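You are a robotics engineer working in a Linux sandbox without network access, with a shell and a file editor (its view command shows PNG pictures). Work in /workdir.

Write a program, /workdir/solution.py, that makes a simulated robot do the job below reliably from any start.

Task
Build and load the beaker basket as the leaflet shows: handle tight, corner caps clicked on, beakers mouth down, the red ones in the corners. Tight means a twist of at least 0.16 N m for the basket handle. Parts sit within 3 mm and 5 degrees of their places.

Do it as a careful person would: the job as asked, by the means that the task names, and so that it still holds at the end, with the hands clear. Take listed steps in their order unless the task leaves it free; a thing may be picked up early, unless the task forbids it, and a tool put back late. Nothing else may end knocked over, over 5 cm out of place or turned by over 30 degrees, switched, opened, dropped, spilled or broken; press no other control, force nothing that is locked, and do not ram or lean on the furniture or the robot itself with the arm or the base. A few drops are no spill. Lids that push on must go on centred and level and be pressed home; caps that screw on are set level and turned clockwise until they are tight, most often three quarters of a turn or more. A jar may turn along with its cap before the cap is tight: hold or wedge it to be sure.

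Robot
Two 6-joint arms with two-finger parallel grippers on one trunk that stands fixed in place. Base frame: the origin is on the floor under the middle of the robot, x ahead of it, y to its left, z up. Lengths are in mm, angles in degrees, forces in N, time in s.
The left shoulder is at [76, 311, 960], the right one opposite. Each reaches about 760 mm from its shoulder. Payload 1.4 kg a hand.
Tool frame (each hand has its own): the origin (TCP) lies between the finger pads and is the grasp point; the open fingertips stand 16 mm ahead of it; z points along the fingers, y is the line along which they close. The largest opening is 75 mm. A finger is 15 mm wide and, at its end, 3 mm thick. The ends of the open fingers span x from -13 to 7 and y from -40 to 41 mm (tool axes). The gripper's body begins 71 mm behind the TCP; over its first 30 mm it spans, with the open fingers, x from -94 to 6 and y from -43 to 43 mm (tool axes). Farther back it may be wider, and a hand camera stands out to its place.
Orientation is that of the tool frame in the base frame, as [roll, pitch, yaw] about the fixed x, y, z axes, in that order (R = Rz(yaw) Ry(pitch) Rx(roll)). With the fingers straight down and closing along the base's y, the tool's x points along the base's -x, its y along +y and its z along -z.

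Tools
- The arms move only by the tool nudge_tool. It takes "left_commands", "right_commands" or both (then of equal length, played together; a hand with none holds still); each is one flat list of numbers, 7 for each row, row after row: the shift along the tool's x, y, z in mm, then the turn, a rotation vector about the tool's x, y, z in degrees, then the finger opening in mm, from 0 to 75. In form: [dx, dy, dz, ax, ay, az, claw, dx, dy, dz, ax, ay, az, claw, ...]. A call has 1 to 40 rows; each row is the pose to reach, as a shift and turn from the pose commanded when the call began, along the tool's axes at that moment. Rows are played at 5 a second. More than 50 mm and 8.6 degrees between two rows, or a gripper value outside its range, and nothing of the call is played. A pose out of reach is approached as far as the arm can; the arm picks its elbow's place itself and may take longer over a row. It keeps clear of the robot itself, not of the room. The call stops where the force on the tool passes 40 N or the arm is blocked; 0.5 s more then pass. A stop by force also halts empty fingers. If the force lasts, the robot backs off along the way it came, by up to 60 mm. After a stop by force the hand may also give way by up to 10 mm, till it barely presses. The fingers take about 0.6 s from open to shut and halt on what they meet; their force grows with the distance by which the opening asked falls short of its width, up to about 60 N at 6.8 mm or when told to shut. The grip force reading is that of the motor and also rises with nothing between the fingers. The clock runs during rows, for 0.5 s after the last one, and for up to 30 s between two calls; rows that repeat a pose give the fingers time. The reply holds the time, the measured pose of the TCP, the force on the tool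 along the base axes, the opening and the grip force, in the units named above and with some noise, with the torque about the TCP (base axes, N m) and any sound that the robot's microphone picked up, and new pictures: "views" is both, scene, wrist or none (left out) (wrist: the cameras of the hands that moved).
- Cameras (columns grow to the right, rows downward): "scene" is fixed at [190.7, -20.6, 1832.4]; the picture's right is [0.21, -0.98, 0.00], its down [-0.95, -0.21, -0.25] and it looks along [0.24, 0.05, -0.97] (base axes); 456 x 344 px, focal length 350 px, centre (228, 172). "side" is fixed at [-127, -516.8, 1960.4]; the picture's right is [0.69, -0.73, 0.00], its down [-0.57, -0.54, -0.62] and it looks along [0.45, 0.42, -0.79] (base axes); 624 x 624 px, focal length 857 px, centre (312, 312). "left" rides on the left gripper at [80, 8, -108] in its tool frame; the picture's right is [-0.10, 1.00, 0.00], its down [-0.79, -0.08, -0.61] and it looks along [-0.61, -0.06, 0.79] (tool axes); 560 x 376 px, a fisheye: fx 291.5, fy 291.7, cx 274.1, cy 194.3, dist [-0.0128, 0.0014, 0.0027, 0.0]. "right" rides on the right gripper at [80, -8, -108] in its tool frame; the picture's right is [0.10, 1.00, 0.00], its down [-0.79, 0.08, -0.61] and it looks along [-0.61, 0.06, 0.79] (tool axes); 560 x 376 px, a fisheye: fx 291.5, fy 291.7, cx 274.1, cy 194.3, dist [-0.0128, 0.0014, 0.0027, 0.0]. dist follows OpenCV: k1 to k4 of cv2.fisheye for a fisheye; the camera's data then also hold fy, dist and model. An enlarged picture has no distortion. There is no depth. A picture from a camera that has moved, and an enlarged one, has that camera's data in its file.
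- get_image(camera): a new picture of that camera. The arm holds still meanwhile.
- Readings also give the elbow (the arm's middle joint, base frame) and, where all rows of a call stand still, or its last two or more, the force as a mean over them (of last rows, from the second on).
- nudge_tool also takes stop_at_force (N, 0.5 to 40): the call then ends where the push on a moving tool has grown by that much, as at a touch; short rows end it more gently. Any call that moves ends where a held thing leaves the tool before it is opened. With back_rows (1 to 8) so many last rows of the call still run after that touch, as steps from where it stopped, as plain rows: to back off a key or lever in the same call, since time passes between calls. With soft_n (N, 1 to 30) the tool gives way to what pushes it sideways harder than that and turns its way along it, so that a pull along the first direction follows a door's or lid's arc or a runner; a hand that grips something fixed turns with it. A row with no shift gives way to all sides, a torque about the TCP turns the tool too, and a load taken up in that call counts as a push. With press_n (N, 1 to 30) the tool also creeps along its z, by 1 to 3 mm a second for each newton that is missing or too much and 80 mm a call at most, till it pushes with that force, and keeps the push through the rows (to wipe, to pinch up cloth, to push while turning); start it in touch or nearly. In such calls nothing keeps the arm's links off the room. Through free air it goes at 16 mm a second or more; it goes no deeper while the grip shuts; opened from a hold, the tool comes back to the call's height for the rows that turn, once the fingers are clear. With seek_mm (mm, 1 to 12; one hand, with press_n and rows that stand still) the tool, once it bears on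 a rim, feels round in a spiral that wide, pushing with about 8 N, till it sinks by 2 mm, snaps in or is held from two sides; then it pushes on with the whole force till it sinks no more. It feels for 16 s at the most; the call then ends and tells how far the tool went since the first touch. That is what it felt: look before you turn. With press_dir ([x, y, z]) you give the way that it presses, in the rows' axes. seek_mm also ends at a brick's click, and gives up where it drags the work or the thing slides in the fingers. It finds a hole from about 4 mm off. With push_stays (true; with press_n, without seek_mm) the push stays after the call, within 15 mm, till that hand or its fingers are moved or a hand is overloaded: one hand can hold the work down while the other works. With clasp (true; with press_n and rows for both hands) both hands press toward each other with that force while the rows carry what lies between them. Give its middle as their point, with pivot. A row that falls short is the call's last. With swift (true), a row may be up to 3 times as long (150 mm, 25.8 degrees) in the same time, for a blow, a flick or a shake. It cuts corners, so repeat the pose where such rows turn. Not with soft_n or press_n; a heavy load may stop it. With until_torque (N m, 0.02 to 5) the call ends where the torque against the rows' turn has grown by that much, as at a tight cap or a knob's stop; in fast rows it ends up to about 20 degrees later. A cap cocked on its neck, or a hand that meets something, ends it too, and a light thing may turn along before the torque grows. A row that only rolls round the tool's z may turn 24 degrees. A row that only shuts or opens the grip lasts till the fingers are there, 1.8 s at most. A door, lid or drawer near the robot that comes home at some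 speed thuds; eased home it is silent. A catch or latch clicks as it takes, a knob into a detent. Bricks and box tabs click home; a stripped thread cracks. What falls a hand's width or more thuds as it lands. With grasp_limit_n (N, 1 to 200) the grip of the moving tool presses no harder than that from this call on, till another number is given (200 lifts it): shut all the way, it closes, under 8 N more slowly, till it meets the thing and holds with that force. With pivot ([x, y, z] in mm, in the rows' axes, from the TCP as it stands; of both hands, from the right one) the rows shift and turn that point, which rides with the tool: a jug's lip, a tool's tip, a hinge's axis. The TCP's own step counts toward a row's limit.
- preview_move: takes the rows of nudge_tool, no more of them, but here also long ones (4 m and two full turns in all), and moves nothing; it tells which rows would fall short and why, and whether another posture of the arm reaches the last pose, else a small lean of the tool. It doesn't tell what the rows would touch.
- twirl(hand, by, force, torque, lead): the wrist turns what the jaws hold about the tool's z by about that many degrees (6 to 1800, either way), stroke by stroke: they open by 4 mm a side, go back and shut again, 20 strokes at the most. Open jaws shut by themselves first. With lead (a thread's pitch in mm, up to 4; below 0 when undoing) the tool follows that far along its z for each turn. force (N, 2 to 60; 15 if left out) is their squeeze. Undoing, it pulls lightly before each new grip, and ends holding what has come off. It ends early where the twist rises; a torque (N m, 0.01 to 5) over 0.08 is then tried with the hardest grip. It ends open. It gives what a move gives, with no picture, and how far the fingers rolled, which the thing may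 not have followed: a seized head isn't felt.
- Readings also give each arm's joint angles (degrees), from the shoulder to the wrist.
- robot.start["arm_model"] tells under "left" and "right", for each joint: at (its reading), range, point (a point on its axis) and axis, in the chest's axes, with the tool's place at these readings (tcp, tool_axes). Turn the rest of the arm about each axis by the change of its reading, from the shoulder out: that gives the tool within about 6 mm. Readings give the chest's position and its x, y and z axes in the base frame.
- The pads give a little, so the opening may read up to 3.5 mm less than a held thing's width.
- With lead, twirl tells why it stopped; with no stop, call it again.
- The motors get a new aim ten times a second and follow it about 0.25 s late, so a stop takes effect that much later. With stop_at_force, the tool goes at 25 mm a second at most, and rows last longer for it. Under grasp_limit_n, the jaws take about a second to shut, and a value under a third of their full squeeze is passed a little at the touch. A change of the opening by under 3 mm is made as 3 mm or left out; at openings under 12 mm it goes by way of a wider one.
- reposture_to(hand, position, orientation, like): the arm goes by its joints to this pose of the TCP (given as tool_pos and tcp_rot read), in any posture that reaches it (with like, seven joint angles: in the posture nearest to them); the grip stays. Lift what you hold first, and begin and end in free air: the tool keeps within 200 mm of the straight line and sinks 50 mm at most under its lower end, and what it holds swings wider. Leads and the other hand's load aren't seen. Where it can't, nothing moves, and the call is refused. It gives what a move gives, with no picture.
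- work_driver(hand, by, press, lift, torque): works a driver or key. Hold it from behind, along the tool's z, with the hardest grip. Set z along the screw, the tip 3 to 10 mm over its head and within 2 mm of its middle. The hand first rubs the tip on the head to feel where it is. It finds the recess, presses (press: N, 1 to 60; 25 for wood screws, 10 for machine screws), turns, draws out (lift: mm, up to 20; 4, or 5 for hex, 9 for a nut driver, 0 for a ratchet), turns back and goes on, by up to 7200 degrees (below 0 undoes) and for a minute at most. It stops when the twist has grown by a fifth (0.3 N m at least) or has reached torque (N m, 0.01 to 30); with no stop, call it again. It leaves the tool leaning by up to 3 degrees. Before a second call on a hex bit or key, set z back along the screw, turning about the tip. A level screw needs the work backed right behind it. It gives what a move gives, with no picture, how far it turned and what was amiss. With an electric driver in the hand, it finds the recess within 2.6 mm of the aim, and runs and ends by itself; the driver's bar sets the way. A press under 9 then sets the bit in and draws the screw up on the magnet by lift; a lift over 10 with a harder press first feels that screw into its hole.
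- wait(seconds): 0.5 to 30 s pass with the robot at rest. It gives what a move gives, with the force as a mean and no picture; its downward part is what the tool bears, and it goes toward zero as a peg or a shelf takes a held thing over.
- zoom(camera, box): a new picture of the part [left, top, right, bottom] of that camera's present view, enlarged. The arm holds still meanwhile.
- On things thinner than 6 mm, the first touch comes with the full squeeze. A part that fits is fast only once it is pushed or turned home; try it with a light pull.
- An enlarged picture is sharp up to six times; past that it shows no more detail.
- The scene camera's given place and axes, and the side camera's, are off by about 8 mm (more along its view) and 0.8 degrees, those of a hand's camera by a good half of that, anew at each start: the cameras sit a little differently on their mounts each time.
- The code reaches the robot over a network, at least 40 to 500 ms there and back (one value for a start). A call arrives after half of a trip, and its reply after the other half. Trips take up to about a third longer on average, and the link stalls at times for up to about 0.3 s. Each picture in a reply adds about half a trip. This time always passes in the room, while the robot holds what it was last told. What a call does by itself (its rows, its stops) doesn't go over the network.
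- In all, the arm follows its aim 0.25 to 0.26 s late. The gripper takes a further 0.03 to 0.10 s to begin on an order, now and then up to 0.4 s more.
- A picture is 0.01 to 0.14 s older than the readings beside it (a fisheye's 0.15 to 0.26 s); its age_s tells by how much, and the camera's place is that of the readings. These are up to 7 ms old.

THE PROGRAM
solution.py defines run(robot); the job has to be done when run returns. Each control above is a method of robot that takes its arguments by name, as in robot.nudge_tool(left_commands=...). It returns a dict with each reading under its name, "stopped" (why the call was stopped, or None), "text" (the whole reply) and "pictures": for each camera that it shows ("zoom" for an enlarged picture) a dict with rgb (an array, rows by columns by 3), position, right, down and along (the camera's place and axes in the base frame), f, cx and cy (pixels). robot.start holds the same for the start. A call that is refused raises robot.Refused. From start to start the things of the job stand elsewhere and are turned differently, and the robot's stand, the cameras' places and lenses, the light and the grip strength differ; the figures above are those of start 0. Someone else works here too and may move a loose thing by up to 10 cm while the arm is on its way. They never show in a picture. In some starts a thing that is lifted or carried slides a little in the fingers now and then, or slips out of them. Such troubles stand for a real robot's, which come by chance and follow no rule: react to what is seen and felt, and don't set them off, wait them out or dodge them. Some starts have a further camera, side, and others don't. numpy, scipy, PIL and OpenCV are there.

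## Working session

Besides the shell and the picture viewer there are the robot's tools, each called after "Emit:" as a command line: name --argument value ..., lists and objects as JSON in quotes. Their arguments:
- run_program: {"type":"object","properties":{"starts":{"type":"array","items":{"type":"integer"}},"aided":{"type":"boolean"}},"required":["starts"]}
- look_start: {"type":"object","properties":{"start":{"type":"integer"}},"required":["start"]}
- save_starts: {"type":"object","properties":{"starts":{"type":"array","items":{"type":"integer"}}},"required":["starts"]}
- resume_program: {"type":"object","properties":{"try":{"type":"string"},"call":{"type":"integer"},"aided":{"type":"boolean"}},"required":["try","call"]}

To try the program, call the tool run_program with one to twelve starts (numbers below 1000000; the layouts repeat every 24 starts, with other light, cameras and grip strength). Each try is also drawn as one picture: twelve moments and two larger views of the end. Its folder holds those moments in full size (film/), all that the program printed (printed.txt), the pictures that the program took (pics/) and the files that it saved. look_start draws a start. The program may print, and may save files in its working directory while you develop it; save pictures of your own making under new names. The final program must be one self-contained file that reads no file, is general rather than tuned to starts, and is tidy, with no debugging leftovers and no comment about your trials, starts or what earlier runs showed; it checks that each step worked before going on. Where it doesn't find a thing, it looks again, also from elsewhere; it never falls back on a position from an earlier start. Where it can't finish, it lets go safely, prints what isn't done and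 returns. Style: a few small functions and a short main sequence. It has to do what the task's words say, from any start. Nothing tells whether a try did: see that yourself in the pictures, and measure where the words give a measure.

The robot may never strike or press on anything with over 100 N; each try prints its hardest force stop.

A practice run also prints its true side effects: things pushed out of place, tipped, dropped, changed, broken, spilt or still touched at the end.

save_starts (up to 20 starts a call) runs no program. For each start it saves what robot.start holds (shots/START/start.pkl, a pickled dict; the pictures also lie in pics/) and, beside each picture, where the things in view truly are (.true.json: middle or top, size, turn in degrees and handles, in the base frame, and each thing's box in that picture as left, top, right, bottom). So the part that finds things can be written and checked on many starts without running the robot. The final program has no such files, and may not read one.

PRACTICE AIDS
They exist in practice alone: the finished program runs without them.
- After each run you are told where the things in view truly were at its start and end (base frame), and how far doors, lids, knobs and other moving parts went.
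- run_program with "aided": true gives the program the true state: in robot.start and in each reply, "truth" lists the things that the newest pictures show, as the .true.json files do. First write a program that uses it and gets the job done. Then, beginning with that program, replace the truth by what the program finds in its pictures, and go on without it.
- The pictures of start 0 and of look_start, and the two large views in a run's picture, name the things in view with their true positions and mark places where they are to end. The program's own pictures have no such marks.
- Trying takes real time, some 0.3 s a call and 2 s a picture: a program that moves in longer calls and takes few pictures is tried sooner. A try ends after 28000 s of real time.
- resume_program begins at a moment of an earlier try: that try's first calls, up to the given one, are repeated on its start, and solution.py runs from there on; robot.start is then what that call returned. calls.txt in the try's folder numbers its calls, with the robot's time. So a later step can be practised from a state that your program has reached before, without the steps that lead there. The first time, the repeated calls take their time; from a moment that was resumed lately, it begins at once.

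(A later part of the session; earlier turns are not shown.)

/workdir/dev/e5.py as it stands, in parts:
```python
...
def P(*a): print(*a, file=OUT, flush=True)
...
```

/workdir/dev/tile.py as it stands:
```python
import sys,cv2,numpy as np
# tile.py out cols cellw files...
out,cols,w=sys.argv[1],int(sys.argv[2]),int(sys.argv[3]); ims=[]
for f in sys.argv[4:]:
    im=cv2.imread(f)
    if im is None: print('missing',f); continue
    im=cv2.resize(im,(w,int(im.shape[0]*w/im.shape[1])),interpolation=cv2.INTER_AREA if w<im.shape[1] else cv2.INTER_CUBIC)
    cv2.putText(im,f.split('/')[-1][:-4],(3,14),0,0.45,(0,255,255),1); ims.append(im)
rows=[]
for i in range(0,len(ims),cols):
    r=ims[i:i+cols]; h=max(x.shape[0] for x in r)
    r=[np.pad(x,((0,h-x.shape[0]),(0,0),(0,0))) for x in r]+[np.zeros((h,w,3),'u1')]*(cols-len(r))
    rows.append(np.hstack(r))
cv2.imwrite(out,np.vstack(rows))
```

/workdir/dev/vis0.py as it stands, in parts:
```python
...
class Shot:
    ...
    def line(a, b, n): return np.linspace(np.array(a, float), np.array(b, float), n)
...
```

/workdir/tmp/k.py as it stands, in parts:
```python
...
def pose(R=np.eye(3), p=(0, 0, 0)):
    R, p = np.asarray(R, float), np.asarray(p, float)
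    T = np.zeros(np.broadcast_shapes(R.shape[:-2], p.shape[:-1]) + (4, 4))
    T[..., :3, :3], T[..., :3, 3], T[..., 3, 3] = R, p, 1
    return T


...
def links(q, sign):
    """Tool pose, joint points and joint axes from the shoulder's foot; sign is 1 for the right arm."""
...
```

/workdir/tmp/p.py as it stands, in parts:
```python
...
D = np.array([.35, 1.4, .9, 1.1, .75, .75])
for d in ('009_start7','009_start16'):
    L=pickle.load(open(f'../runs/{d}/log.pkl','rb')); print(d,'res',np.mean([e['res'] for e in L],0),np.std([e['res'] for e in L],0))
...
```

```bash
cd /workdir/tmp; sed -i 's/009_start7/010_start7/; s/009_start16/010_start16/' p.py; python3 p.py; cat ../runs/010_start7/out.txt; grep -v '^[0-9]' ../runs/010_start16/out.txt | tail -14 | cut -c1-200
```

```text
010_start7 res [ 0.   -0.02  0.01  0.01  0.06  0.03] [0.06 0.08 0.1  0.23 0.25 0.25]
0  -0.02~0.06  0.01~0.04 -0.01~0.06 -0.02~0.03 | -0.00~0.05 -0.00~0.04 -0.02~0.04  0.02~0.04 |
1   0.01~0.02  0.27~0.51  0.33~0.16  0.56~0.19 | -0.00~0.02 -0.00~0.01  0.09~0.09  0.35~0.22 |
2   0.01~0.03  0.23~0.35  0.10~0.08  0.30~0.18 |  0.01~0.04  0.01~0.02  0.06~0.08  0.21~0.19 |
3   0.00~0.02  0.02~0.10  0.14~0.10  0.30~0.17 |  0.23~0.17  0.24~0.12  0.52~0.15  0.83~0.11 |
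4   0.01~0.04  0.06~0.16  0.09~0.08  0.24~0.08 |  0.01~0.04  0.17~0.06  0.27~0.10  0.37~0.08 |
5   0.03~0.05  0.02~0.04  0.07~0.06  0.20~0.07 |  0.04~0.16  0.05~0.07  0.19~0.05  0.29~0.10 |
step 1 ['-0.18~0.06', '-0.19~0.16', '-0.21~0.26', '-0.35~0.21', '-0.23~0.13', '-0.25~0.10']
step -1 ['0.11~0.05', '0.42~0.20', '0.26~0.24', '-0.20~0.18', '0.10~0.08', '0.18~0.09']
kp [[21.09, -0.01], [5.62, 0.04], [38.88, -0.07], [6.0, 0.0], [-1.55, 0.01], [3.65, 0.0]]
[110.75  72.25 107.42  12.53 -35.98  16.92]
[ 67.01  73.15 103.28  12.62 -11.31  11.76]
[-68.99  14.34  36.13   1.03   3.8    4.19]
010_start16 res [ 0.    0.    0.    0.01 -0.02 -0.  ] [0.07 0.07 0.1  0.24 0.25 0.27]
0   0.04~0.05 -0.01~0.08 -0.01~0.07  0.01~0.06 |  0.03~0.11  0.05~0.09  0.01~0.09  0.03~0.12 |
1   0.02~0.02  0.34~0.60  0.40~0.14  0.70~0.11 | -0.00~0.04  0.01~0.05  0.17~0.20  0.39~0.30 |
2  -0.06~0.11  0.09~0.23  0.15~0.28  0.33~0.19 |  0.00~0.09  0.02~0.04  0.28~0.40  0.26~0.32 |
3   0.00~0.04  0.09~0.15  0.21~0.20  0.27~0.25 |  0.19~0.12  0.36~0.17  0.49~0.16  0.75~0.34 |
4   0.02~0.03  0.05~0.08  0.08~0.06  0.12~0.08 |  0.02~0.02  0.06~0.08  0.15~0.07  0.29~0.08 |
5  -0.00~0.05  0.03~0.04  0.13~0.09  0.22~0.13 |  0.06~0.16  0.11~0.16  0.17~0.12  0.26~0.12 |
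step 1 ['-0.21~0.09', '-0.10~0.16', '-0.13~0.36', '-0.39~0.19', '-0.43~0.11', '-0.25~0.09']
step -1 ['0.11~0.09', '0.43~0.36', '0.08~0.43', '-0.15~0.22', '0.16~0.07', '0.22~0.11']
kp [[7.12, 0.05], [4.59, 0.08], [12.91, 0.07], [2.68, 0.05], [0.33, -0.01], [1.76, -0.0]]
[ 59.85  76.77 133.63  10.27 -32.55   8.06]
[-48.1   68.46  82.82  13.36 113.67  10.47]
[100.38   0.25 -40.58   3.31  25.12  10.43]
every row is in reach
repost 221.1 [-0.04 -1.39  1.31 -0.6  -1.92 -4.8 ] 0.4, -1.3]
right_ft_torque: [-0.06, -0.06, 0.02]
right_gripper_width: 75.0
right_grip_force: 0.0
right_joint angles: [25.0, 33.6, 0.0, 86.3, 44.4, 88.1, -4.8]
right_elbow: [210.8, -230.1, 1180.0]
chest position: [0.2, 0.2, 960.0]
chest axes: [[1.0, 0.0, 0.0], [0.0, 1.0, -0.0001], [0.0, 0.0001, 1.0]]
after reposture centre [ 0.04 -0.24  0.28  0.    0.02  0.11] half [0.42 0.92 0.59 0.51 0.7  0.75]
after reposture centre [0.08 0.02 0.04 0.09 0.08 0.04] half [0.37 0.92 0.54 0.57 0.5  0.6 ]
before touch centre [ 0.09  0.07 -0.01  0.23 -0.1  -0.11] half [0.34 0.79 0.8  0.33 0.48 0.61]
before touch centre [0.05 0.18 0.07 0.08 0.07 0.15] half [0.29 0.87 0.53 0.67 0.49 0.55]
.9, 4.8, 0.0, 95.4, 79.6, 90.7, -38.2]
left_elbow: [92.9, 325.9, 1222.9]
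right_tool_pos: [385.7, -229.0, 758.1]
right_tcp_rot: [179.4, 15.5, -179.8]
right_ft_force: [-0.8, -0.3, 4.4]
right_ft_torque: [0.02, -0.01, -0.03]
right_gripper_width: 0.0
right_grip_force: 37.5
right_joint angles: [12.1, 28.5, 0.0, 124.3, 11.9, 92.5, 11.4]
right_elbow: [203.2, -268.9, 1192.0]
right joints allow a turn about the tool's z of: [110.0, -130.0]
chest position: [0.1, 0.1, 960.0]
chest axes: [[1.0, 0.0, 0.0001], [0.0, 1.0, 0.0], [-0.0001, 0.0, 1.0]]
stopped in row 8 (right hand): the force on the tool changed by as much as was asked; the commanded pose now lies on the row's line, as far along as the tool got stopped in row 8 (right hand): the force on the tool changed by as much as was asked; the commanded pose now lies on the row's line, as far along as the tool got
after stop centre [ 0.26 -0.01  0.17  0.86  0.55  0.76] half [0.31 0.88 0.59 0.39 0.62 0.35]
after stop centre [ 0.23 -0.03  0.14  0.73  0.49  0.5 ] half [0.17 0.87 0.45 0.63 0.39 0.3 ]
clock 267.1 268.2
after reposture2 centre [-0.13  0.11 -0.1   0.37 -0.12 -0.1 ] half [0.21 0.85 0.65 0.5  0.37 0.31]
after reposture2 centre [-0.06  0.16  0.07  0.22 -0.05 -0.01] half [0.34 0.83 0.59 0.46 0.46 0.6 ]
770 [384.5, -230.0, 776.4] [-0.37 -0.89 -0.5   0.49 -0.52 -0.64] [-0.3  -0.7   0.7   0.03  0.05  0.06] None
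762 [384.6, -229.9, 768.2] [-0.32 -0.79 -0.57  0.55 -0.48 -0.65] [ 0.1  -0.1   0.7  -0.04  0.02  0.05] None
754 [384.9, -229.7, 760.4] [-0.31 -0.91 -0.54  0.56 -0.48 -0.55] [-0.4  -0.3   1.1  -0.02  0.07  0.03] None
746 [385.4, -229.8, 757.7] [-0.32 -1.82 -0.78  1.67 -0.46 -0.55] [-0.9  -0.9   8.5   0.    0.07  0.03] None
738 [385.3, -229.8, 757.2] [-0.28 -3.17 -0.95  3.24 -0.43 -0.56] [-2.4  -0.6  15.2   0.02  0.08  0.04] None
730 [385.5, -229.6, 756.7] [-0.26 -4.66 -1.06  4.77 -0.44 -0.56] [-4.6  -1.6  21.5   0.    0.11  0.03] None
722 [385.5, -229.6, 756.2] [-0.24 -6.14 -1.1   6.3  -0.36 -0.55] [-7.4  -3.1  30.4  -0.04  0.16  0.03] None
714 [383.5, -229.9, 752.8] [-0.27 -7.03 -1.2   7.92 -0.4  -0.44] [-9.1  -2.9  35.7   0.02  0.17 -0.02] None
706 [386.0, -225.6, 757.9] [-0.16 -9.37 -1.57 10.07 -1.45 -0.26] [-1.3   0.2   8.5  -0.04  0.07  0.03] stopped in row 3 (right hand): the force on the tool passed its limit at 45 N (the readings are from after the stop); the commanded pose is now the measured one
end centre [-0.29 -5.76 -4.7  10.54 -0.4  -0.51] half [ 0.37  1.93 -0.39  0.58  0.48  0.6 ]
end centre [-0.18 -6.12 -4.31 10.36 -0.35 -0.46] half [ 0.25  2.05 -0.58  0.62  0.26  0.55]
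right_grip_force: 45.0
right_joint angles: [12.1, 28.9, 0.0, 124.3, 11.6, 92.6, 11.5]
right_elbow: [204.2, -269.0, 1191.1]
right joints allow a turn about the tool's z of: [110.0, -130.0]
chest position: [-0.2, 0.2, 960.0]
chest axes: [[1.0, 0.0, 0.0001], [0.0, 1.0, 0.0], [-0.0001, 0.0, 1.0]]
stopped in row 8 (right hand): the force on the tool changed by as much as was asked; the commanded pose now lies on the row's line, as far along as the tool got stopped in row 8 (right hand): the for
after stop centre [ 0.44 -0.25 -0.1   0.98  0.65  0.85] half [0.49 0.62 0.59 0.49 0.91 0.65]
after stop centre [ 0.41 -0.62  0.56  0.95  0.57  0.45] half [0.4  0.73 0.44 0.77 0.7  0.35]
clock 251.3 252.2
after reposture2 centre [ 0.37  0.14 -0.01 -0.05  0.12  0.4 ] half [0.93 0.95 0.33 0.56 0.98 0.99]
after reposture2 centre [ 0.03  0.52  0.03 -0.05 -0.15  0.04] half [-0.03  0.95  0.45  0.43  0.56  0.25]
end centre [ 0.03 -6.15 -4.02 10.17 -0.02 -0.25] half [ 0.15  2.05 -0.56  0.53  0.41  0.25]
end centre [-0.02 -5.91 -3.81  9.8   0.05 -0.3 ] half [ 0.38  1.78 -0.09  0.49  0.51  0.5 ]
```

```bash
cd /workdir
python3 dev/tile.py tmp/a.png 5 330 $(for i in 1 2 4 5 6 7 9 10 11 12 14 15 17 18 20 21 22 23 30 35; do echo shots/$i/pics/*scene.png; done); cd tmp; python3 - <<'E'
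from k import *
for d in ('010_start7','010_start16'):
    L=pickle.load(open(f'../runs/{d}/log.pkl','rb'))
    E=[e for e in L if e['tag']=='press'][2:-1]
    tau=[];dq=[]
    for e in E:
        T,p,a=links(e['q'],1); tau.append(np.cross(a,T[:3,3]-p)@e['F'][:3]/1000+a@e['F'][3:]); dq.append(np.radians(e['q']-e['Q'][-1]))
    tau=np.array(tau);dq=np.array(dq)
    print(np.c_[tau[:,1:4],np.degrees(dq[:,1:4])]); print([np.polyfit(dq[:,j],tau[:,j],1).round(2).tolist() for j in (1,2,3)])
E
```

```text
[[-0.18  0.06  0.16 -0.91 -0.54  0.56]
 [-2.38 -1.06  0.13 -1.82 -0.78  1.67]
 [-4.18 -1.69  0.33 -3.17 -0.95  3.24]
 [-5.64 -1.81  0.78 -4.66 -1.06  4.77]
 [-7.74 -2.07  1.38 -6.14 -1.1   6.3 ]
 [-8.97 -2.17  1.74 -7.03 -1.2   7.92]]
[[77.77, 0.52], [192.83, 1.7], [13.44, -0.2]]
[[-0.43 -0.26  0.   -0.8  -0.57  0.65]
 [-2.1  -0.9   0.12 -1.5  -0.67  1.37]
 [-3.62 -1.48  0.25 -2.9  -0.85  2.98]
 [-5.31 -1.36  0.99 -4.41 -0.97  4.6 ]
 [-7.91 -2.44  1.1  -5.91 -1.04  6.17]
 [-8.12 -1.63  1.8  -6.79 -1.13  7.71]]
[[73.72, 0.2], [162.67, 1.13], [14.28, -0.26]]
```

View /workdir/tmp/a.png

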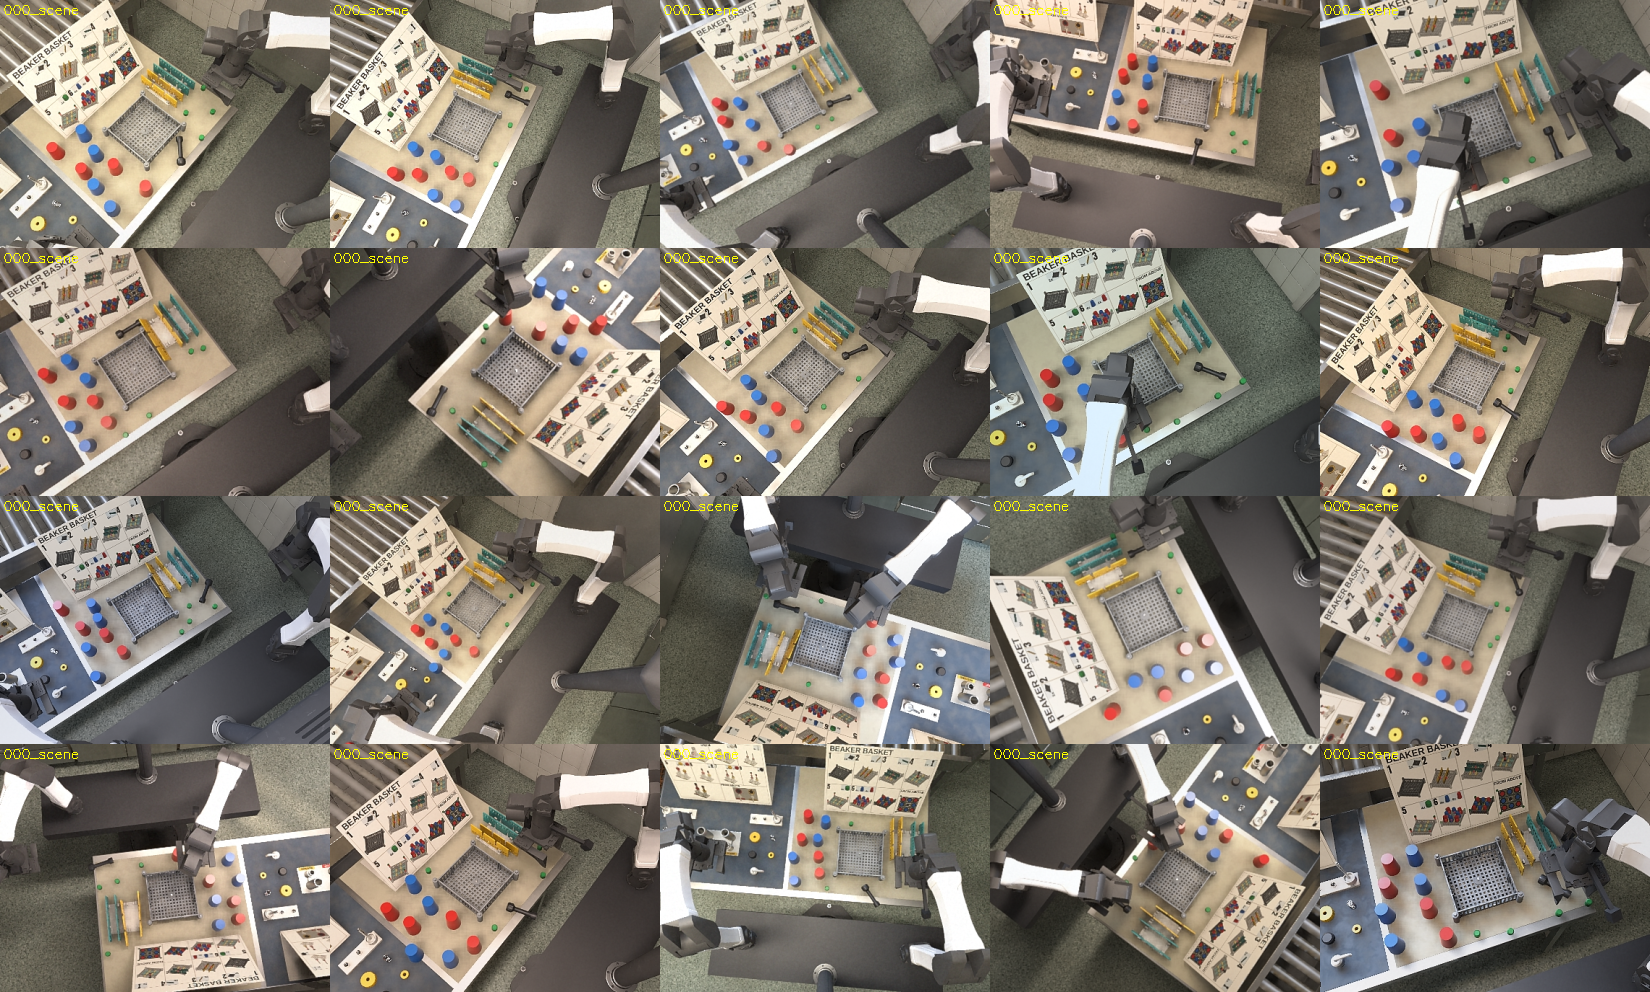

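```bash
cd /workdir; python3 - <<'E'
import pickle,cv2,numpy as np
rows=[]
for r in ('008_start0','008_start8','008_start13'):
    L=pickle.load(open(f'runs/{r}/log.pkl','rb'))
    if not rows: print(L.keys(), {k:(type(v),len(v)) for k,v in L.items() if hasattr(v,'__len__')})
    rows.append(L)
E
cat dev/e4.py; ls runs/008_start0/pics | head -5; ls runs/008_start3
```

```text
dict_keys(['start', 'log']) {'start': (<class 'dict'>, 24), 'log': (<class 'list'>, 152)}
def main(robot):
    R = Arm(robot, 'right'); L = Arm(robot, 'left')
    th = [t for t in robot.start['truth']['things'] if t['name'] == 'divider'] if isinstance(robot.start['truth'], dict) else [t for t in robot.start['truth'] if t['name'] == 'divider']
    c = np.array(min(th, key=lambda t: t['centre'][1])['centre'])
    B = np.array([round(c[0] / 50 - .2) * 50 - 40., round((c[1] + 220) / 50) * 50 + 50, 742.])
    print(B)
    rng = np.random.default_rng(1)
    park = {'right': [-20, 10, 100, 70, 90, -20], 'left': [-20, 10, 100, 70, 90, -20]}
    for A in (R, L): goq(A, park[A.side], tag='park')
    f = robot.start['pictures']['scene']
    for cam in ('scene', 'side'):
        p = robot.start['pictures'][cam]; d = np.linalg.norm(B - p['position'])
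        zoom_at(robot, cam, B + (0, 0, 20), p['f'] * 140 / d, cam + '0')
        zoom_at(robot, cam, B + (0, 0, 20), p['f'] * 350 / d, cam + '1')
    for A, sg in ((R, 1), (L, -1)):
        goT(A, pose(aim(30 * sg, 20), (B[0] - 70, B[1] - 60 * sg, 950)), tag='in')
        n = 0
        while n < 22:
            G = pose(aim(sg * rng.uniform(-30, 100), rng.uniform(0, 45), rng.uniform(-15, 15)), B + (rng.uniform(-130, 70), rng.uniform(-130, 130), rng.uniform(135, 220)))
            q, e = A.K.ik(G, A.q)
            if e > .2 or (q - A.K.range[:, 0]).min() < 5 or (A.K.range[:, 1] - q).min() < 5 or q[2] < 30: continue
            C = inv(G @ cam_of(A)) @ np.r_[B, 1]
            if np.degrees(np.arctan2(np.hypot(C[0], C[1]), C[2])) > 40 or C[1] / C[2] > .05 or C[1] / C[2] < -.6: continue
            goq(A, q, tag='cal', hold=3, claw=[75, 40, 0, 20][n % 4]); settle(A)
            px = fish(A, B + np.array([(a * 110, b * 110, z) for a in (-1, 1) for b in (-1, 1) for z in (0, 45)]))
            zoom(robot, A.side, np.clip([*px.min(0), *px.max(0)], [70, 5, 70, 5], [480, 300, 480, 300]), f'{A.side}{n}')
            if n < 4: zoom(robot, A.side, [170, 130, 380, 300], f'{A.side}f{n}')
            n += 1
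        goT(A, pose(aim(30 * sg, 20), (B[0] - 70, B[1] - 60 * sg, 950)), tag='out')
        goq(A, park[A.side], tag='park')
000_left.json
000_left.png
000_right.json
000_right.png
000_scene.json
calls.txt
film
film.png
log.pkl
out.txt
pics
printed.txt
scene0.png
scene1.png
side0.png
solution.py
```

```bash
cd /workdir; cat dev/explib.py | head -60; ls runs/008_start0 | tr '\n' ' '; python3 dev/tile.py tmp/a.png 4 400 runs/008_start{0,8,13,3}/scene0.png runs/008_start{0,8,13,3}/scene1.png runs/008_start0/right{1,5}.png runs/008_start8/left{1,5}.png
```

```text
OUT = open("out.txt", "w")
LOG = []
np.set_printoptions(precision=2, suppress=True, linewidth=200)
class Arm:
    def __init__(s, robot, side):
        s.robot, s.side, s.K = robot, side, Kin(robot.start, side)
        s.r = robot.start; s.cmd = tool_of(s.r, side); s.claw = s.r[side + '_gripper_width']
    @property
    def T(s): return tool_of(s.r, s.side)
    @property
    def q(s): return np.array(s.r[s.side + '_joint angles'])[[0, 1, 3, 4, 5, 6]]
    def play(s, Ts, claw=None, tag='', **kw):
        if claw is not None: s.claw = claw
        rows = []
        for T in Ts:
            D = inv(s.cmd) @ T
            rows += list(D[:3, 3]) + list(rotvec(D[:3, :3])) + [s.claw]
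        s.r = s.robot.nudge_tool(**{s.side + '_commands': [float(x) for x in rows]}, **kw)
        s.cmd = Ts[-1].copy()
        LOG.append(dict(tag=tag, side=s.side, cmd=s.cmd, r=s.r))
        e = s.T[:3, 3] - s.cmd[:3, 3]
        print(file=OUT, flush=True, *(tag, 't', s.r['clock'], 'cmd', s.cmd[:3, 3], 'err', e, rotvec(s.T[:3, :3] @ s.cmd[:3, :3].T), 'F', s.r[s.side + '_ft_force'], s.r[s.side + '_ft_torque'], 'w', s.r[s.side + '_gripper_width'], s.r["stopped"] or ""))
        return s.r
    def go(s, G, claw=None, step=25, turn=5, hold=0, **kw):
        A = s.cmd; v = rotvec(G[:3, :3] @ A[:3, :3].T); d = G[:3, 3] - A[:3, 3]
        n = int(min(40 - hold, max(1, np.ceil(np.linalg.norm(d) / step), np.ceil(np.linalg.norm(v) / turn))))
        return s.play([pose(rot(v * k / n) @ A[:3, :3], A[:3, 3] + d * k / n) for k in range(1, n + 1)] + [G] * hold, claw, **kw)
    def rel(s, d=(0, 0, 0), v=(0, 0, 0), **kw):
        return s.go(pose(rot(v) @ s.cmd[:3, :3], s.cmd[:3, 3] + d), **kw)
def zoom(robot, cam, box, tag):
    r = robot.zoom(camera=cam, box=[int(b) for b in box]); LOG.append(dict(tag=tag, cam=cam, box=box, r=r))
    cv2.imwrite(tag + '.png', r['pictures']['zoom']['rgb'][..., ::-1]); return r
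def image(robot, cam, tag):
    r = robot.get_image(camera=cam); LOG.append(dict(tag=tag, cam=cam, r=r))
    cv2.imwrite(tag + '.png', r['pictures'][cam]['rgb'][..., ::-1]); return r
def proj(p, X):
    P = np.asarray(X, float) - p['position']; d = P @ p['along']
    return np.array([p['cx'] + p['f'] * (P @ p['right']) / d, p['cy'] + p['f'] * (P @ p['down']) / d])
def zoom_at(robot, cam, X, half, tag):
    c = proj(robot.start['pictures'][cam], X); return zoom(robot, cam, [*(c - half), *(c + half)], tag)
def run(robot):
    try: main(robot)
    finally: pickle.dump(dict(start=robot.start, log=LOG), open('log.pkl', 'wb'))
def goq(A, q, claw=None, hold=0, **kw):
    q0 = A.K.ik(A.cmd, A.q)[0]; q = np.array(q, float)
    for n in range(1, 40):
        Ts = [A.cmd] + [A.K.fk(q0 + (q - q0) * k / n) for k in range(1, n + 1)]
        D = [inv(a) @ b for a, b in zip(Ts, Ts[1:])]
        if max(np.linalg.norm(d[:3, 3]) for d in D) < 35 and max(np.linalg.norm(rotvec(d[:3, :3])) for d in D) < 7: break
    return A.play(Ts[1:] + [Ts[-1]] * hold, claw, **kw)
def goT(A, G, **kw):
    q, e = A.K.ik(G, A.q)
    if e > .5: print('UNREACHABLE', kw.get('tag'), e)
    return goq(A, q, **kw)
def cam_of(A):
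    sg = 1 if A.side == 'left' else -1
    al = np.array([-.607, -.06 * sg, .792]); rt = np.array([-.0995 * sg, .995, 0]); al /= np.linalg.norm(al); rt -= al * (rt @ al); rt /= np.linalg.norm(rt)
    return pose(np.array([rt, np.cross(al, rt), al]).T, (79.6, 8 * sg, -108.3))
def fish(A, X):
    C = inv(A.T @ cam_of(A)); P = np.atleast_2d(X) @ C[:3, :3].T + C[:3, 3]
calls.txt film film.png left0.png left1.png left10.png left11.png left12.png left13.png left14.png left15.png left16.png left17.png left18.png left19.png left2.png left20.png left21.png left3.png left4.png left5.png left6.png left7.png left8.png left9.png leftf0.png leftf1.png leftf2.png leftf3.png log.pkl out.txt pics printed.txt right0.png right1.png right10.png right11.png right12.png right13.png right14.png right15.png right16.png right17.png right18.png right19.png right2.png right20.png right21.png right3.png right4.png right5.png right6.png right7.png right8.png right9.png rightf0.png rightf1.png rightf2.png rightf3.png scene0.png scene1.png side0.png side1.png solution.py 
```

View /workdir/tmp/a.png

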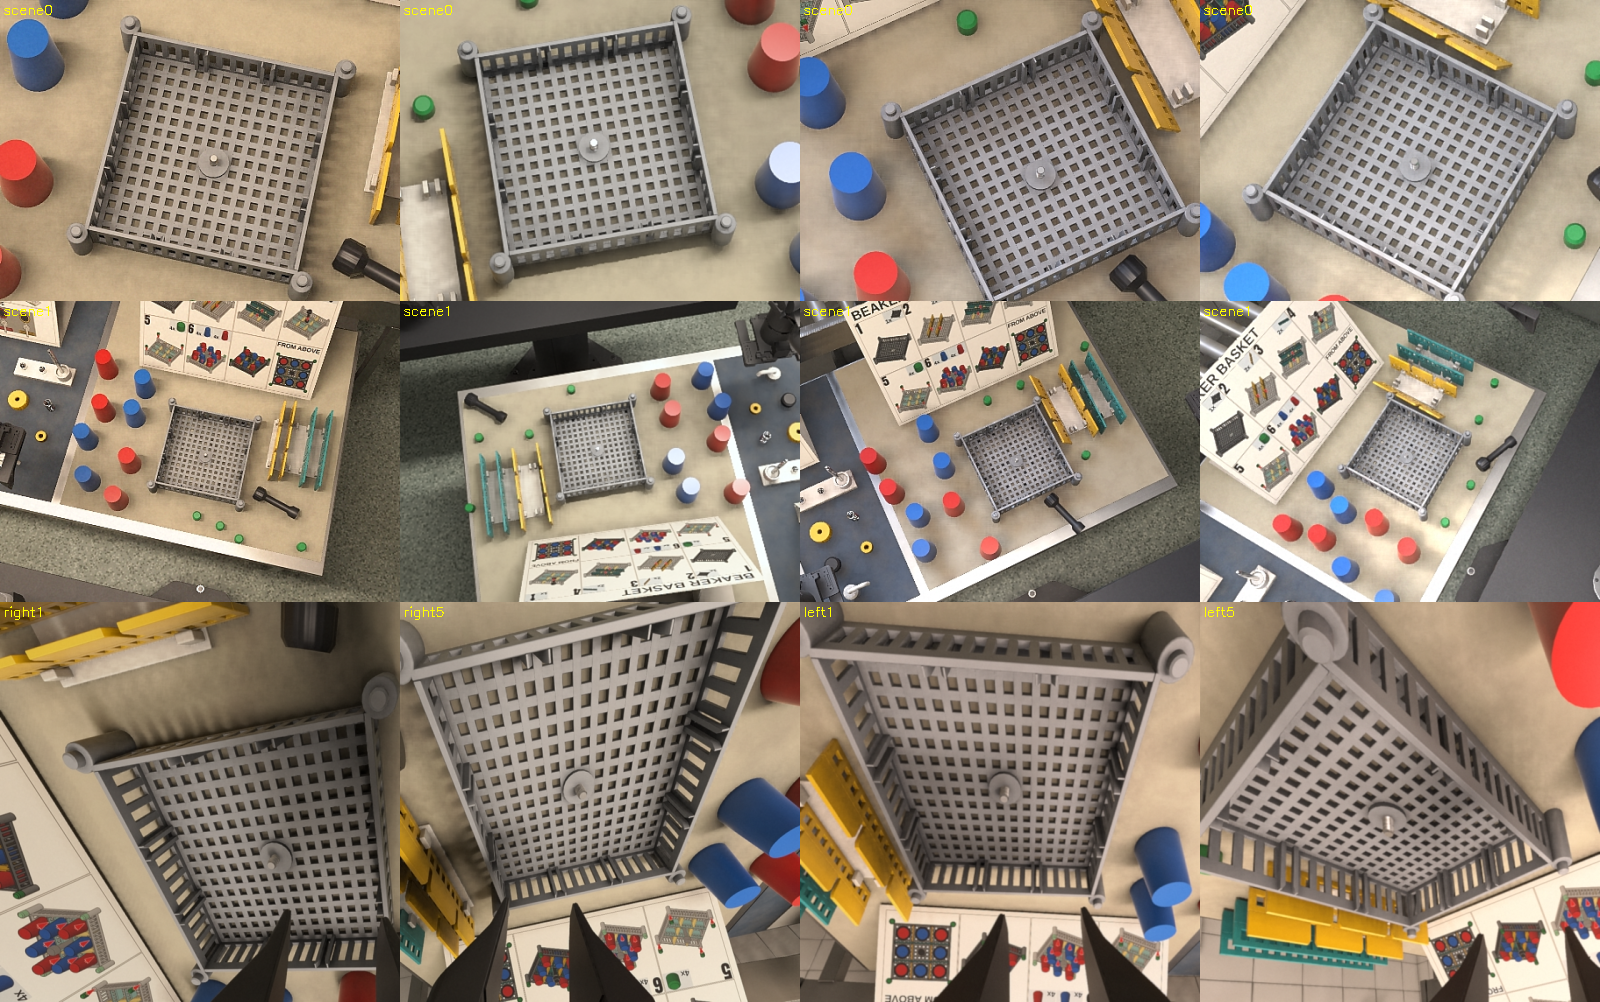

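```bash
cd /workdir; python3 - <<'E'
import pickle,cv2,numpy as np,json,glob
H=np.zeros((400,400)); 
for i in range(40):
    for cam in ('scene','side'):
        f=glob.glob(f'shots/{i}/pics/*_{cam}.png')[0]; im=cv2.imread(f)[...,::-1].astype('f4'); t=json.load(open(f.replace('.png','.true.json')))
        if i==0 and cam=='scene': print(json.dumps(t)[:900])
        t=t['things'] if isinstance(t,dict) else t
        L=np.log(cv2.GaussianBlur(im,(0,0),.7)+12)
        for th in t:
            l,tp,r,b=[int(x) for x in th['box']]; P=L[max(tp,0):b,max(l,0):r].reshape(-1,3)
            if not len(P): continue
            u=P[:,0]-P[:,1]; v=P[:,2]-P[:,1]
            np.add.at(H,(np.clip(200-v*100,0,399).astype(int),np.clip(200+u*100,0,399).astype(int)),1/np.sqrt(len(P))*10)
im=cv2.applyColorMap((np.clip(np.log1p(H*3)/6,0,1)*255).astype('u1'),cv2.COLORMAP_TURBO); im=cv2.resize(im,None,fx=2,fy=2)
for k in range(0,800,100): cv2.line(im,(k,0),(k,800),(120,120,120)); cv2.line(im,(0,k),(800,k),(120,120,120))
cv2.imwrite('tmp/a.png',im)
E
```

```text
{"time_s": 0.0, "things": [{"name": "divider", "centre": [560.0, -112.0, 772.0], "size": [180.0, 4.0, 52.0], "yaw": 0.0, "tilt": 0, "foot_top_z": [746.0, 798.0], "box": [275, 119, 289, 176]}, {"name": "divider", "centre": [565.0, -136.0, 772.0], "size": [180.0, 4.0, 52.0], "yaw": 0.0, "tilt": 0, "foot_top_z": [746.0, 798.0], "box": [283, 119, 296, 176]}, {"name": "divider", "centre": [560.0, -184.0, 772.0], "size": [180.0, 4.0, 52.0], "yaw": 0.0, "tilt": 0, "foot_top_z": [746.0, 798.0], "box": [297, 123, 311, 181]}, {"name": "divider", "centre": [560.0, -220.0, 772.0], "size": [180.0, 4.0, 52.0], "yaw": 0.0, "tilt": 0, "foot_top_z": [746.0, 798.0], "box": [309, 125, 322, 183]}, {"name": "juice beaker", "centre": [352.0, 212.0, 778.0], "size":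 [49.0, 49.0, 72.0], "yaw": 92.0, "tilt": 180, "foot_top_z": [742.0, 814.0], "box": [158, 179, 176, 198]}, {"name": "juice beaker", "centre": [381.0Traceback (most recent call last):
  File "<stdin>", line 10, in <module>
KeyError: 'box'
```

View /workdir/tmp/a.png

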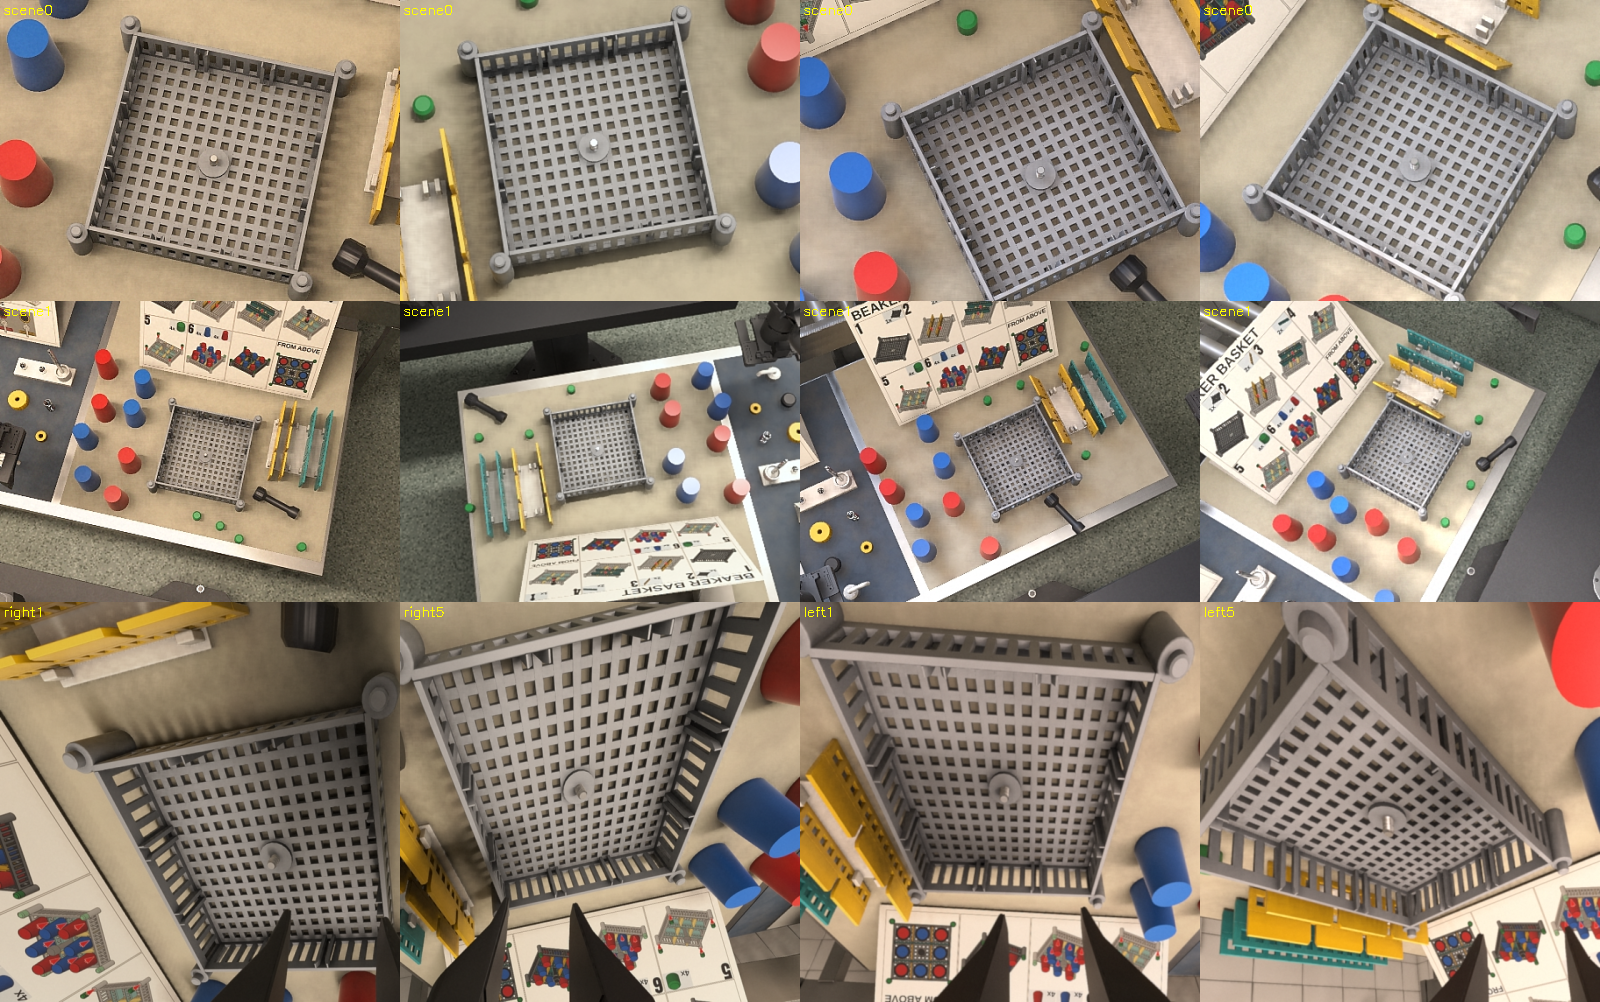

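```bash
cd /workdir; python3 - <<'E' && echo ok
import pickle,cv2,numpy as np,json,glob
H=np.zeros((400,400)); 
for i in range(40):
    for cam in ('scene','side'):
        f=glob.glob(f'shots/{i}/pics/*_{cam}.png')[0]; im=cv2.imread(f)[...,::-1].astype('f4'); t=json.load(open(f.replace('.png','.true.json')))['things']
        L=np.log(cv2.GaussianBlur(im,(0,0),.7)+12)
        for th in t:
            if 'box' not in th: continue
            l,tp,r,b=[int(x) for x in th['box']]; P=L[max(tp,0):b,max(l,0):r].reshape(-1,3)
            if not len(P): continue
            u=P[:,0]-P[:,1]; v=P[:,2]-P[:,1]
            np.add.at(H,(np.clip(200-v*100,0,399).astype(int),np.clip(200+u*100,0,399).astype(int)),1/np.sqrt(len(P))*10)
im=cv2.applyColorMap((np.clip(np.log1p(H*3)/7,0,1)*255).astype('u1'),cv2.COLORMAP_TURBO); im=cv2.resize(im,None,fx=2,fy=2)
for k in range(0,800,100): cv2.line(im,(k,0),(k,800),(120,120,120)); cv2.line(im,(0,k),(800,k),(120,120,120))
cv2.imwrite('tmp/b.png',im[100:750,100:800])
E
```

```text
ok
```

View /workdir/tmp/b.png

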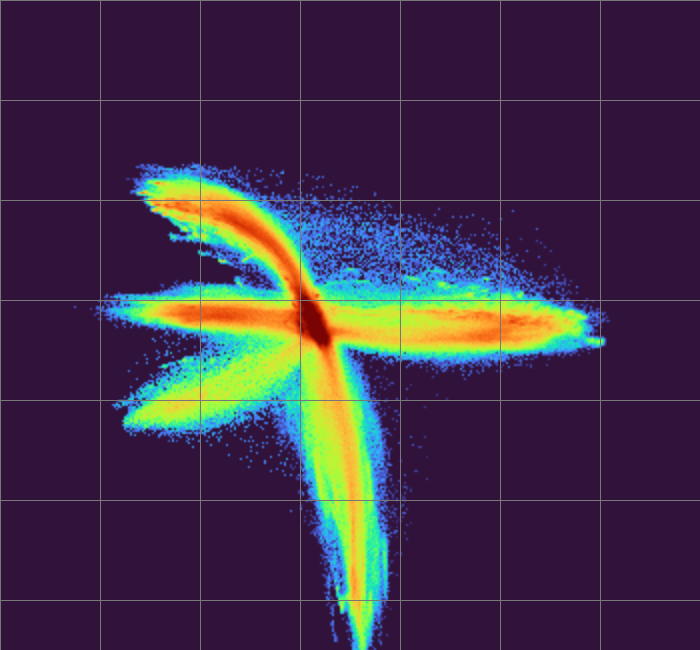

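```bash
cd /workdir
ls runs/007_start0/*.png | tr '\n' ' '; python3 - <<'E'
import pickle,numpy as np
np.set_printoptions(precision=1,suppress=True,linewidth=200)
A=[];F=[]
for i in range(40):
    s=pickle.load(open(f'shots/{i}/start.pkl','rb'))
    for h in ('left','right'):
        A.append(np.r_[s[h+'_tool_pos'],np.array(s[h+'_joint angles'])[[0,1,3,4,5,6]]]); m=s['arm_model'][h]
        if i==0 and h=='left': print(str(m)[:400])
    F.append(s['chest position'])
A=np.array(A)
for k in (0,1): print(A[k::2].min(0),A[k::2].max(0))
print(np.min(F,0),np.max(F,0))
E
```

```text
runs/007_start0/b.png runs/007_start0/b0.png runs/007_start0/b1.png runs/007_start0/b2.png runs/007_start0/b3.png runs/007_start0/b4.png runs/007_start0/b5.png runs/007_start0/c.png runs/007_start0/c0.png runs/007_start0/c1.png runs/007_start0/c2.png runs/007_start0/c3.png runs/007_start0/c4.png runs/007_start0/c5.png runs/007_start0/d.png runs/007_start0/d0.png runs/007_start0/e.png runs/007_start0/e0.png runs/007_start0/film.png runs/007_start0/g.png runs/007_start0/g0.png runs/007_start0/h.png runs/007_start0/h0.png runs/007_start0/side.png runs/007_start0/side0.png runs/007_start0/side1.png runs/007_start0/side2.png runs/007_start0/side3.png runs/007_start0/side4.png runs/007_start0/side5.png runs/007_start0/top.png {'at': [-34.77, 5.48, 0.0, 103.0, 71.57, 90.26, -34.43], 'range': [[-148.0, 173.0], [-88.0, 118.0], [0.0, 0.0], [2.0, 175.0], [-88.0, 88.0], [2.0, 178.0], [-118.0, 118.0]], 'point': [[60.0, 300.0, -40.9], [76.4, 311.4, 0.0], [76.4, 311.4, 0.0], [97.1, 325.8, 262.8], [303.6, 469.1, 242.0], [336.0, 491.6, 168.0], [303.5, 469.2, 132.7]], 'axis': [[0.0, 0.0, -1.0], [-0.5703, 0.8214, 0.0], [0.0, 0.0, 0
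[243.9  95.  961.9 -38.9   4.8  81.4  71.6  89.3 -38.2] [ 340.8  486.  1019.5   33.9   20.3  103.    84.6   90.7   33.4]
[ 228.8 -503.6  962.8  -43.6   -0.4   83.5   71.9   89.2  -43.2] [ 348.3 -124.9 1026.3   30.7   17.   105.4   86.6   90.7   30.2]
[ -0.2  -0.3 959.7] [  0.2   0.3 960.3]
```

```bash
cd /workdir; python3 dev/tile.py tmp/a.png 3 520 runs/007_start0/{side1,side3,side5,g0,h0,e0}.png
```

```text
(no output)
```

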